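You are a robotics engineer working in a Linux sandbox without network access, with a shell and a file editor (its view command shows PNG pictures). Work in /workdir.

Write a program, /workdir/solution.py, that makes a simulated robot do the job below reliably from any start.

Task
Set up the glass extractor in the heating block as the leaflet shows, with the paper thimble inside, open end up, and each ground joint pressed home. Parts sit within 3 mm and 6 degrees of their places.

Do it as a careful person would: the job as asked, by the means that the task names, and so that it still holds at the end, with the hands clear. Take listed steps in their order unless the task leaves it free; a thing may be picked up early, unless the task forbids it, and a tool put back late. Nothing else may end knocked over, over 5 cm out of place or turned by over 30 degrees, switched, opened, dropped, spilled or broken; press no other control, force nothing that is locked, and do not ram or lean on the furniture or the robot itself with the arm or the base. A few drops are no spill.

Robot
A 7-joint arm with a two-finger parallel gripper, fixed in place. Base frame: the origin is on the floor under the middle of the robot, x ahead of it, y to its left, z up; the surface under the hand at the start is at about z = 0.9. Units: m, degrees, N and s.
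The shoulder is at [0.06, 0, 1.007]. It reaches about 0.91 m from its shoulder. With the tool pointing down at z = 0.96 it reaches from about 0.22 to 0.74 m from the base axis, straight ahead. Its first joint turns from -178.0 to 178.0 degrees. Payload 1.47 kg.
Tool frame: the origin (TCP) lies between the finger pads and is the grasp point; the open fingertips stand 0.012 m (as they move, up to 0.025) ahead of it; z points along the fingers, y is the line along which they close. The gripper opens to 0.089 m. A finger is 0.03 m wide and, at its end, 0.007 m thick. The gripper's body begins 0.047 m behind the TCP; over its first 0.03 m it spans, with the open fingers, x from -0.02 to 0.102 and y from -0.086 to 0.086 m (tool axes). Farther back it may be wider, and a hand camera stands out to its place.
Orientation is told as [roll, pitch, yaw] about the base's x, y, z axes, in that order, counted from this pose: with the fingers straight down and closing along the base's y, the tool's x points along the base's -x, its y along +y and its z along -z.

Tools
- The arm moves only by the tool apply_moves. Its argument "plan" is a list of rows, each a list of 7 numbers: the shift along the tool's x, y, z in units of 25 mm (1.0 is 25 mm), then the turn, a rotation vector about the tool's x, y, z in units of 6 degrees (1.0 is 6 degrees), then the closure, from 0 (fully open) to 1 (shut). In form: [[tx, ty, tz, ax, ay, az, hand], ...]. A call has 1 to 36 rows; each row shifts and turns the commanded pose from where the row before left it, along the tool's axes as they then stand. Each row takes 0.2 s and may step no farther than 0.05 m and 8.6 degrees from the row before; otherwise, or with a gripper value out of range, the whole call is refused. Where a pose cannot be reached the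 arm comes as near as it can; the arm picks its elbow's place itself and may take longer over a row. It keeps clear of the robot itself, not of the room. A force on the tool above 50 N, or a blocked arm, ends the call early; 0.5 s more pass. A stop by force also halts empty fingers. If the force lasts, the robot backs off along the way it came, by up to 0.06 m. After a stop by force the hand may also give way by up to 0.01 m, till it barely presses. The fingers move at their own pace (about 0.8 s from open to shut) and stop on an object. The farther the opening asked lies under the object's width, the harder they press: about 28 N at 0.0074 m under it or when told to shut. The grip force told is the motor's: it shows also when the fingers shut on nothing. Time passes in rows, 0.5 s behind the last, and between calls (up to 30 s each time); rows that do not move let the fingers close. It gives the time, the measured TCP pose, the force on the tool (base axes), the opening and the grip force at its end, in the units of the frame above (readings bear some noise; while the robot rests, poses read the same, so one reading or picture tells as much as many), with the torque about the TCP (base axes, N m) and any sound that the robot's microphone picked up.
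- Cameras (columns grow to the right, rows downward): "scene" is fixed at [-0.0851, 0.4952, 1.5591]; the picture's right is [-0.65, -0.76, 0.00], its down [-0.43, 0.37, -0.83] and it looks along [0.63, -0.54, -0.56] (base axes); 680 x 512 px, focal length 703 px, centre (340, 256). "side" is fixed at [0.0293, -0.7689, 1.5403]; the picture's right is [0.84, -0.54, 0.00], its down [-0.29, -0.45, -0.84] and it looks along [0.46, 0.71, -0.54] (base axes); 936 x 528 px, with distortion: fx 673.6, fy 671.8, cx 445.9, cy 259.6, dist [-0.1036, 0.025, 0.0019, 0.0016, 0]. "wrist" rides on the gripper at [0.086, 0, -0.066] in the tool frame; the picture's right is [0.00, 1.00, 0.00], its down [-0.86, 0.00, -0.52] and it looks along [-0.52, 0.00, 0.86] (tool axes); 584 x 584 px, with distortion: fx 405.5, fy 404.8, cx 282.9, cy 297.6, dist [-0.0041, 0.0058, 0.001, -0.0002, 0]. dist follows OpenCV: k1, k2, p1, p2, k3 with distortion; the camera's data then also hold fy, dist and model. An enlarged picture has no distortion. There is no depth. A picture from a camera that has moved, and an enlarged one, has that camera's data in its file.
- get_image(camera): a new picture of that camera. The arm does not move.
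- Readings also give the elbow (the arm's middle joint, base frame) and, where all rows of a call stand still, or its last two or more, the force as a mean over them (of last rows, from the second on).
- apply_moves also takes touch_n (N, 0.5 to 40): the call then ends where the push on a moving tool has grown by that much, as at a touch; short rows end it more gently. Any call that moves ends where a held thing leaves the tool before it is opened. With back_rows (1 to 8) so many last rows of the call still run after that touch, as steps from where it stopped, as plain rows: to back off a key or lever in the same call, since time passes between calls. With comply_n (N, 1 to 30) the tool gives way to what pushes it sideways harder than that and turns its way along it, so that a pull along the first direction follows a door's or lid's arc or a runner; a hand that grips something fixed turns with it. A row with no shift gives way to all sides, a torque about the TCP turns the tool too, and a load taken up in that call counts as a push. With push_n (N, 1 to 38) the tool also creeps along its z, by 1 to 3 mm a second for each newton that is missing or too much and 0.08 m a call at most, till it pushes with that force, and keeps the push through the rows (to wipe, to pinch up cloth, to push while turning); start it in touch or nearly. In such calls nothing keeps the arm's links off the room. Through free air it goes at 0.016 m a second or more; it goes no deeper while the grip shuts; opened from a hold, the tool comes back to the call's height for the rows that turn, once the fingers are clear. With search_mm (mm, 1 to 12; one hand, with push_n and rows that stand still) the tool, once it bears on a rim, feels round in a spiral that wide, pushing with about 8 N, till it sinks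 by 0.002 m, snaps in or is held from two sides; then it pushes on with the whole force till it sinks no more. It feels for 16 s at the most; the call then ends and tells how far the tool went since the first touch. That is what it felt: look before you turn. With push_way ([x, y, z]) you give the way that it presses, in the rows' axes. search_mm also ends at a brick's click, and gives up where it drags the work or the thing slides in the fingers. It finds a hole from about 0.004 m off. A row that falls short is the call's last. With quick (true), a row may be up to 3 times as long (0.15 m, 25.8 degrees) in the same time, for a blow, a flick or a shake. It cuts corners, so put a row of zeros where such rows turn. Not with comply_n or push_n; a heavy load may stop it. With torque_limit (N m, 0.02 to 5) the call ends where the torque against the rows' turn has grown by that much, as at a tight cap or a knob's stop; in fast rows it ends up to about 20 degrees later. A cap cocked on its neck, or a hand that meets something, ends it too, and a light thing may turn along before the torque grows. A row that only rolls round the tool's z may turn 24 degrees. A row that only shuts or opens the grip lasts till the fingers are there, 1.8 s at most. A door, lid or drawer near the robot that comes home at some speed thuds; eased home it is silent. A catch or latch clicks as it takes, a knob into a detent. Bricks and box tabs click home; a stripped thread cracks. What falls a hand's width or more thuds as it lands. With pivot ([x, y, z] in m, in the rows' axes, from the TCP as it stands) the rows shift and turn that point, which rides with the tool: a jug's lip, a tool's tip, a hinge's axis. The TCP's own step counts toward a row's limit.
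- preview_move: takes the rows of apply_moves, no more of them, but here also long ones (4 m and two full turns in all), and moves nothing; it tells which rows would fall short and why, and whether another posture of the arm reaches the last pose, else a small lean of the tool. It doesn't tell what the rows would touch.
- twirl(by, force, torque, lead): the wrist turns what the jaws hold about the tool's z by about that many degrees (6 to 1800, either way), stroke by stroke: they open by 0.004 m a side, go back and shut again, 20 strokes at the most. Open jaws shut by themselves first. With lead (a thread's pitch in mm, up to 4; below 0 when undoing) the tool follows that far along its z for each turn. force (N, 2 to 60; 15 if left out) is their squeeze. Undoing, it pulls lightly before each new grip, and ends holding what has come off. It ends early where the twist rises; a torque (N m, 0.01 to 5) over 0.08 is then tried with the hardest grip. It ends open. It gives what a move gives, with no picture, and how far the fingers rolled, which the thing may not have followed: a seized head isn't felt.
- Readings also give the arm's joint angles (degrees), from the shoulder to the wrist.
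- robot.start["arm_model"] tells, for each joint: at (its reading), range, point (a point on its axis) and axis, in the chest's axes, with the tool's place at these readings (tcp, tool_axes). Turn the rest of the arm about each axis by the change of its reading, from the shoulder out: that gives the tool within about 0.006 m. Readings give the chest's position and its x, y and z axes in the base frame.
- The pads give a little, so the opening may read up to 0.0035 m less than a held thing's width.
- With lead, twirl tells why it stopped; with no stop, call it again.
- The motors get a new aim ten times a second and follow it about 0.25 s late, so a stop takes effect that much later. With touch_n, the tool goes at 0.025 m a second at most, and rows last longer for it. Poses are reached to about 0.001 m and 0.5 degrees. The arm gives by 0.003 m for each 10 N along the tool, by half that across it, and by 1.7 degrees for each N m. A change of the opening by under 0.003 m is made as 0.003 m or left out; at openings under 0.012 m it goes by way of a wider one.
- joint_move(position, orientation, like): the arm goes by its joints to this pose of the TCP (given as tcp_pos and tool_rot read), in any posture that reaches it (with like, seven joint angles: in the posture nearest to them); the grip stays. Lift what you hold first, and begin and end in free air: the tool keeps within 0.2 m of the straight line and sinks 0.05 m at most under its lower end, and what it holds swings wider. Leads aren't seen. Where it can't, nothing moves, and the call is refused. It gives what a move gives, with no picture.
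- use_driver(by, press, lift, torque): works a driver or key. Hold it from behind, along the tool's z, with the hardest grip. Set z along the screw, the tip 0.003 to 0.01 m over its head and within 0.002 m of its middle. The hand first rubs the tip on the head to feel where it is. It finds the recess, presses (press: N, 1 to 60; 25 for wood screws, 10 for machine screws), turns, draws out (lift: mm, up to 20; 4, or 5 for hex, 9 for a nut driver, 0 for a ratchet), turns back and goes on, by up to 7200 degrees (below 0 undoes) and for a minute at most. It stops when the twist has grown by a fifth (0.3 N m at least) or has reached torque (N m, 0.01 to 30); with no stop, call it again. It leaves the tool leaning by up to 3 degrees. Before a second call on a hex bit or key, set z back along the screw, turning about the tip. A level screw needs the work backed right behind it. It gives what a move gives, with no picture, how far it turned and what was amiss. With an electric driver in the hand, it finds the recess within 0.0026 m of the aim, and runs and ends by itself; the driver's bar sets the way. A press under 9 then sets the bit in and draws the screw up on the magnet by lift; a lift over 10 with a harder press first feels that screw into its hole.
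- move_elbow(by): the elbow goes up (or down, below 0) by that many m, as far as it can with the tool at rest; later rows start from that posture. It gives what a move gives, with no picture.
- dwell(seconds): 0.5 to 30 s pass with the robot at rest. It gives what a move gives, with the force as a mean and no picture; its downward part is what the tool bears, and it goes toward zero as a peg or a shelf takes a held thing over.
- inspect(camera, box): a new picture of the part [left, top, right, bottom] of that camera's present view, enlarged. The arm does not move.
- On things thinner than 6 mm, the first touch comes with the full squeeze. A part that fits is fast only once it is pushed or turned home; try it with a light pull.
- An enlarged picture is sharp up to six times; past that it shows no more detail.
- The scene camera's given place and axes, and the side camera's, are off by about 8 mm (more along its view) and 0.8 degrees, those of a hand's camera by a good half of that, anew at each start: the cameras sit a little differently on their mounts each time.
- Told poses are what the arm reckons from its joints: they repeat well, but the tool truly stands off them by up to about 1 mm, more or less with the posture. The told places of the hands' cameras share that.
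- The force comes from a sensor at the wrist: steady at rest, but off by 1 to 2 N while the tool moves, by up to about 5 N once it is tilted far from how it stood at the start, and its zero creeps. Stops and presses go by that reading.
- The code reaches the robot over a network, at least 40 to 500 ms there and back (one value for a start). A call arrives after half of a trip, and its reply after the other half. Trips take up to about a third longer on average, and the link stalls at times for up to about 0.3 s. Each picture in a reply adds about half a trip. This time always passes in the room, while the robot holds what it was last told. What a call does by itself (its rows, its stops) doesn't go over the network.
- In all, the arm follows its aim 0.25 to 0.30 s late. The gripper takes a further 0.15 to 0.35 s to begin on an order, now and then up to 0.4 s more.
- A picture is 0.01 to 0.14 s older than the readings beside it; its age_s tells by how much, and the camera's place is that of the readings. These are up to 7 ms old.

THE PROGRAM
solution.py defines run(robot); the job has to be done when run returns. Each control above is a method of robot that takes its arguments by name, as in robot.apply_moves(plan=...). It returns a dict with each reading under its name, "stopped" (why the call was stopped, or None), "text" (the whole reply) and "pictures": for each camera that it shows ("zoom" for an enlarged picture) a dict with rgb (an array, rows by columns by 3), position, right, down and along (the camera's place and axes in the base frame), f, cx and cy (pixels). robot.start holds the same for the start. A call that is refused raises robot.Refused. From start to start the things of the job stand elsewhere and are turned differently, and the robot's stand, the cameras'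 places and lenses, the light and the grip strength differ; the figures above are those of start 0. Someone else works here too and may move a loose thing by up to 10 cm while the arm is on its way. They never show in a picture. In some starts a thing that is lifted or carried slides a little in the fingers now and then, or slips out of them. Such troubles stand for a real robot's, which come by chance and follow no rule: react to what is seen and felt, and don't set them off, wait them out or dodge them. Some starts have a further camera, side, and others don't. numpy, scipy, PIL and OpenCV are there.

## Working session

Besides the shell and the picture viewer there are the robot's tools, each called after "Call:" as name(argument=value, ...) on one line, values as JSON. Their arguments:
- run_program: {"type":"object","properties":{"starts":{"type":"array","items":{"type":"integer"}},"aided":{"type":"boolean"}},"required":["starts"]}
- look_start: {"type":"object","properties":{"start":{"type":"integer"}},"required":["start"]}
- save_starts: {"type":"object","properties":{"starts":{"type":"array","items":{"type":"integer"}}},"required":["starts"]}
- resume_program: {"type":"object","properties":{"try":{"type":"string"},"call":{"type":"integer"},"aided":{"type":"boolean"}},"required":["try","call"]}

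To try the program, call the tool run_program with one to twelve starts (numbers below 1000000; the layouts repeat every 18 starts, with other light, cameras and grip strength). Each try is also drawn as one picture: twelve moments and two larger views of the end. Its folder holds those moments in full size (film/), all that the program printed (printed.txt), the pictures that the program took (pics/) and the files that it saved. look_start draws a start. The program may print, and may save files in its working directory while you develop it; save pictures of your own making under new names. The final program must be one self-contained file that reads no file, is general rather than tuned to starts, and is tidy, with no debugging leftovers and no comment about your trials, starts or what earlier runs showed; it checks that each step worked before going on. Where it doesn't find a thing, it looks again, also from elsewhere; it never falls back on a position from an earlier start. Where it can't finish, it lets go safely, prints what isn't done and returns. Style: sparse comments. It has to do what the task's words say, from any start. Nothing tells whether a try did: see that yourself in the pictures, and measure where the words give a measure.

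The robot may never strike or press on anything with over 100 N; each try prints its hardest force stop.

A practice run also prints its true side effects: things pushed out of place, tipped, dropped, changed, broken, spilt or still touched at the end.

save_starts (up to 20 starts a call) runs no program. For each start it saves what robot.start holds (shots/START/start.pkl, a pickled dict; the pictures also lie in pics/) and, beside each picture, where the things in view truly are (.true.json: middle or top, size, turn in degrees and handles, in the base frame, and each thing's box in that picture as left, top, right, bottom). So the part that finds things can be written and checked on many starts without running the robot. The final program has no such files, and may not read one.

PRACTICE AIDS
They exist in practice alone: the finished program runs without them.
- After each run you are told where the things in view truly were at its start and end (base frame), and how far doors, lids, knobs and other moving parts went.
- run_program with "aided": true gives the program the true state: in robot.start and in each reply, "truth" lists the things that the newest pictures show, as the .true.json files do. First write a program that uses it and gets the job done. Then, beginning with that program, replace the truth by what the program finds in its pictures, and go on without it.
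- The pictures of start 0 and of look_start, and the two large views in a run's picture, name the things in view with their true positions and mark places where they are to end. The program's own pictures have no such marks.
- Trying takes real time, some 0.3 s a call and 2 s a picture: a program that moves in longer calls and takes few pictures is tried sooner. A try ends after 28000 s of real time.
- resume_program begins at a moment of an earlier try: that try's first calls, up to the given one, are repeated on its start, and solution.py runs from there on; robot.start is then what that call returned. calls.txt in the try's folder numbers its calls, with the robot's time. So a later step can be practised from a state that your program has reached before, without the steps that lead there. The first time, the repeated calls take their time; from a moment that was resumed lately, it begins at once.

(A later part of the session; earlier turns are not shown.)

View /workdir/tmp/a.png

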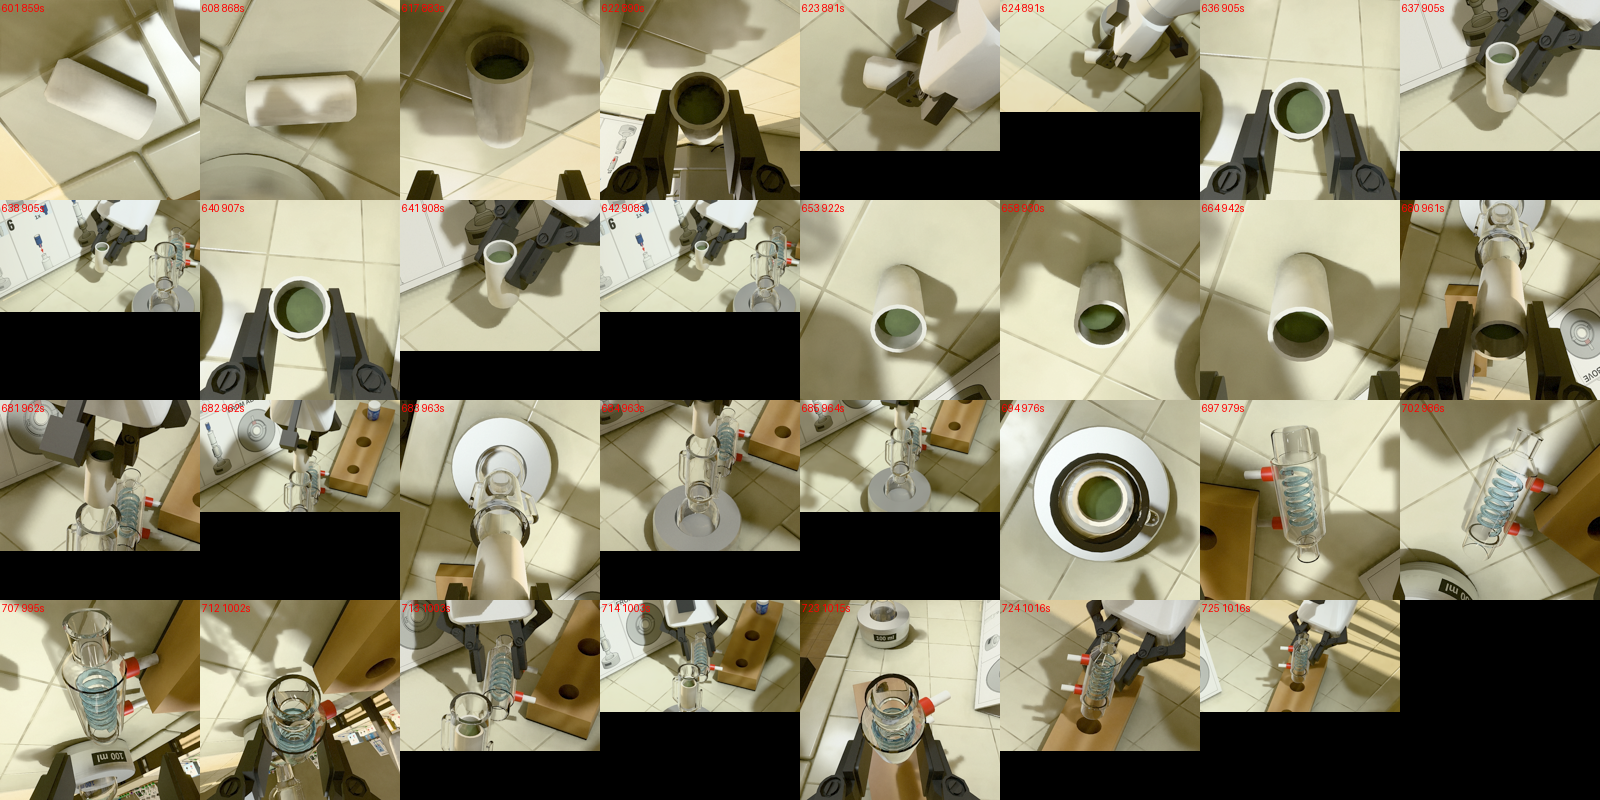

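```bash
cd /workdir && cmp solution.py tmp/final_v5.py && cmp solution.py runs/065_start163/solution.py && echo "same as tested"; grep -nE "open\(|pickle|truth|imread|imwrite|np\.load|np\.save" solution.py || echo "no file access, no truth"; cat runs/06[45]_start*/printed.txt | sort | uniq -c
```

```text
same as tested
no file access, no truth
      6 Setback: the condenser slipped out of the fingers.
      8 Setback: the extractor body slipped out of the fingers.
      1 Setback: the fingers missed the flask.
      1 Setback: the thimble is no longer in its place.
      1 Setback: the thimble slipped out of the fingers.
     24 The extractor is set up.
```

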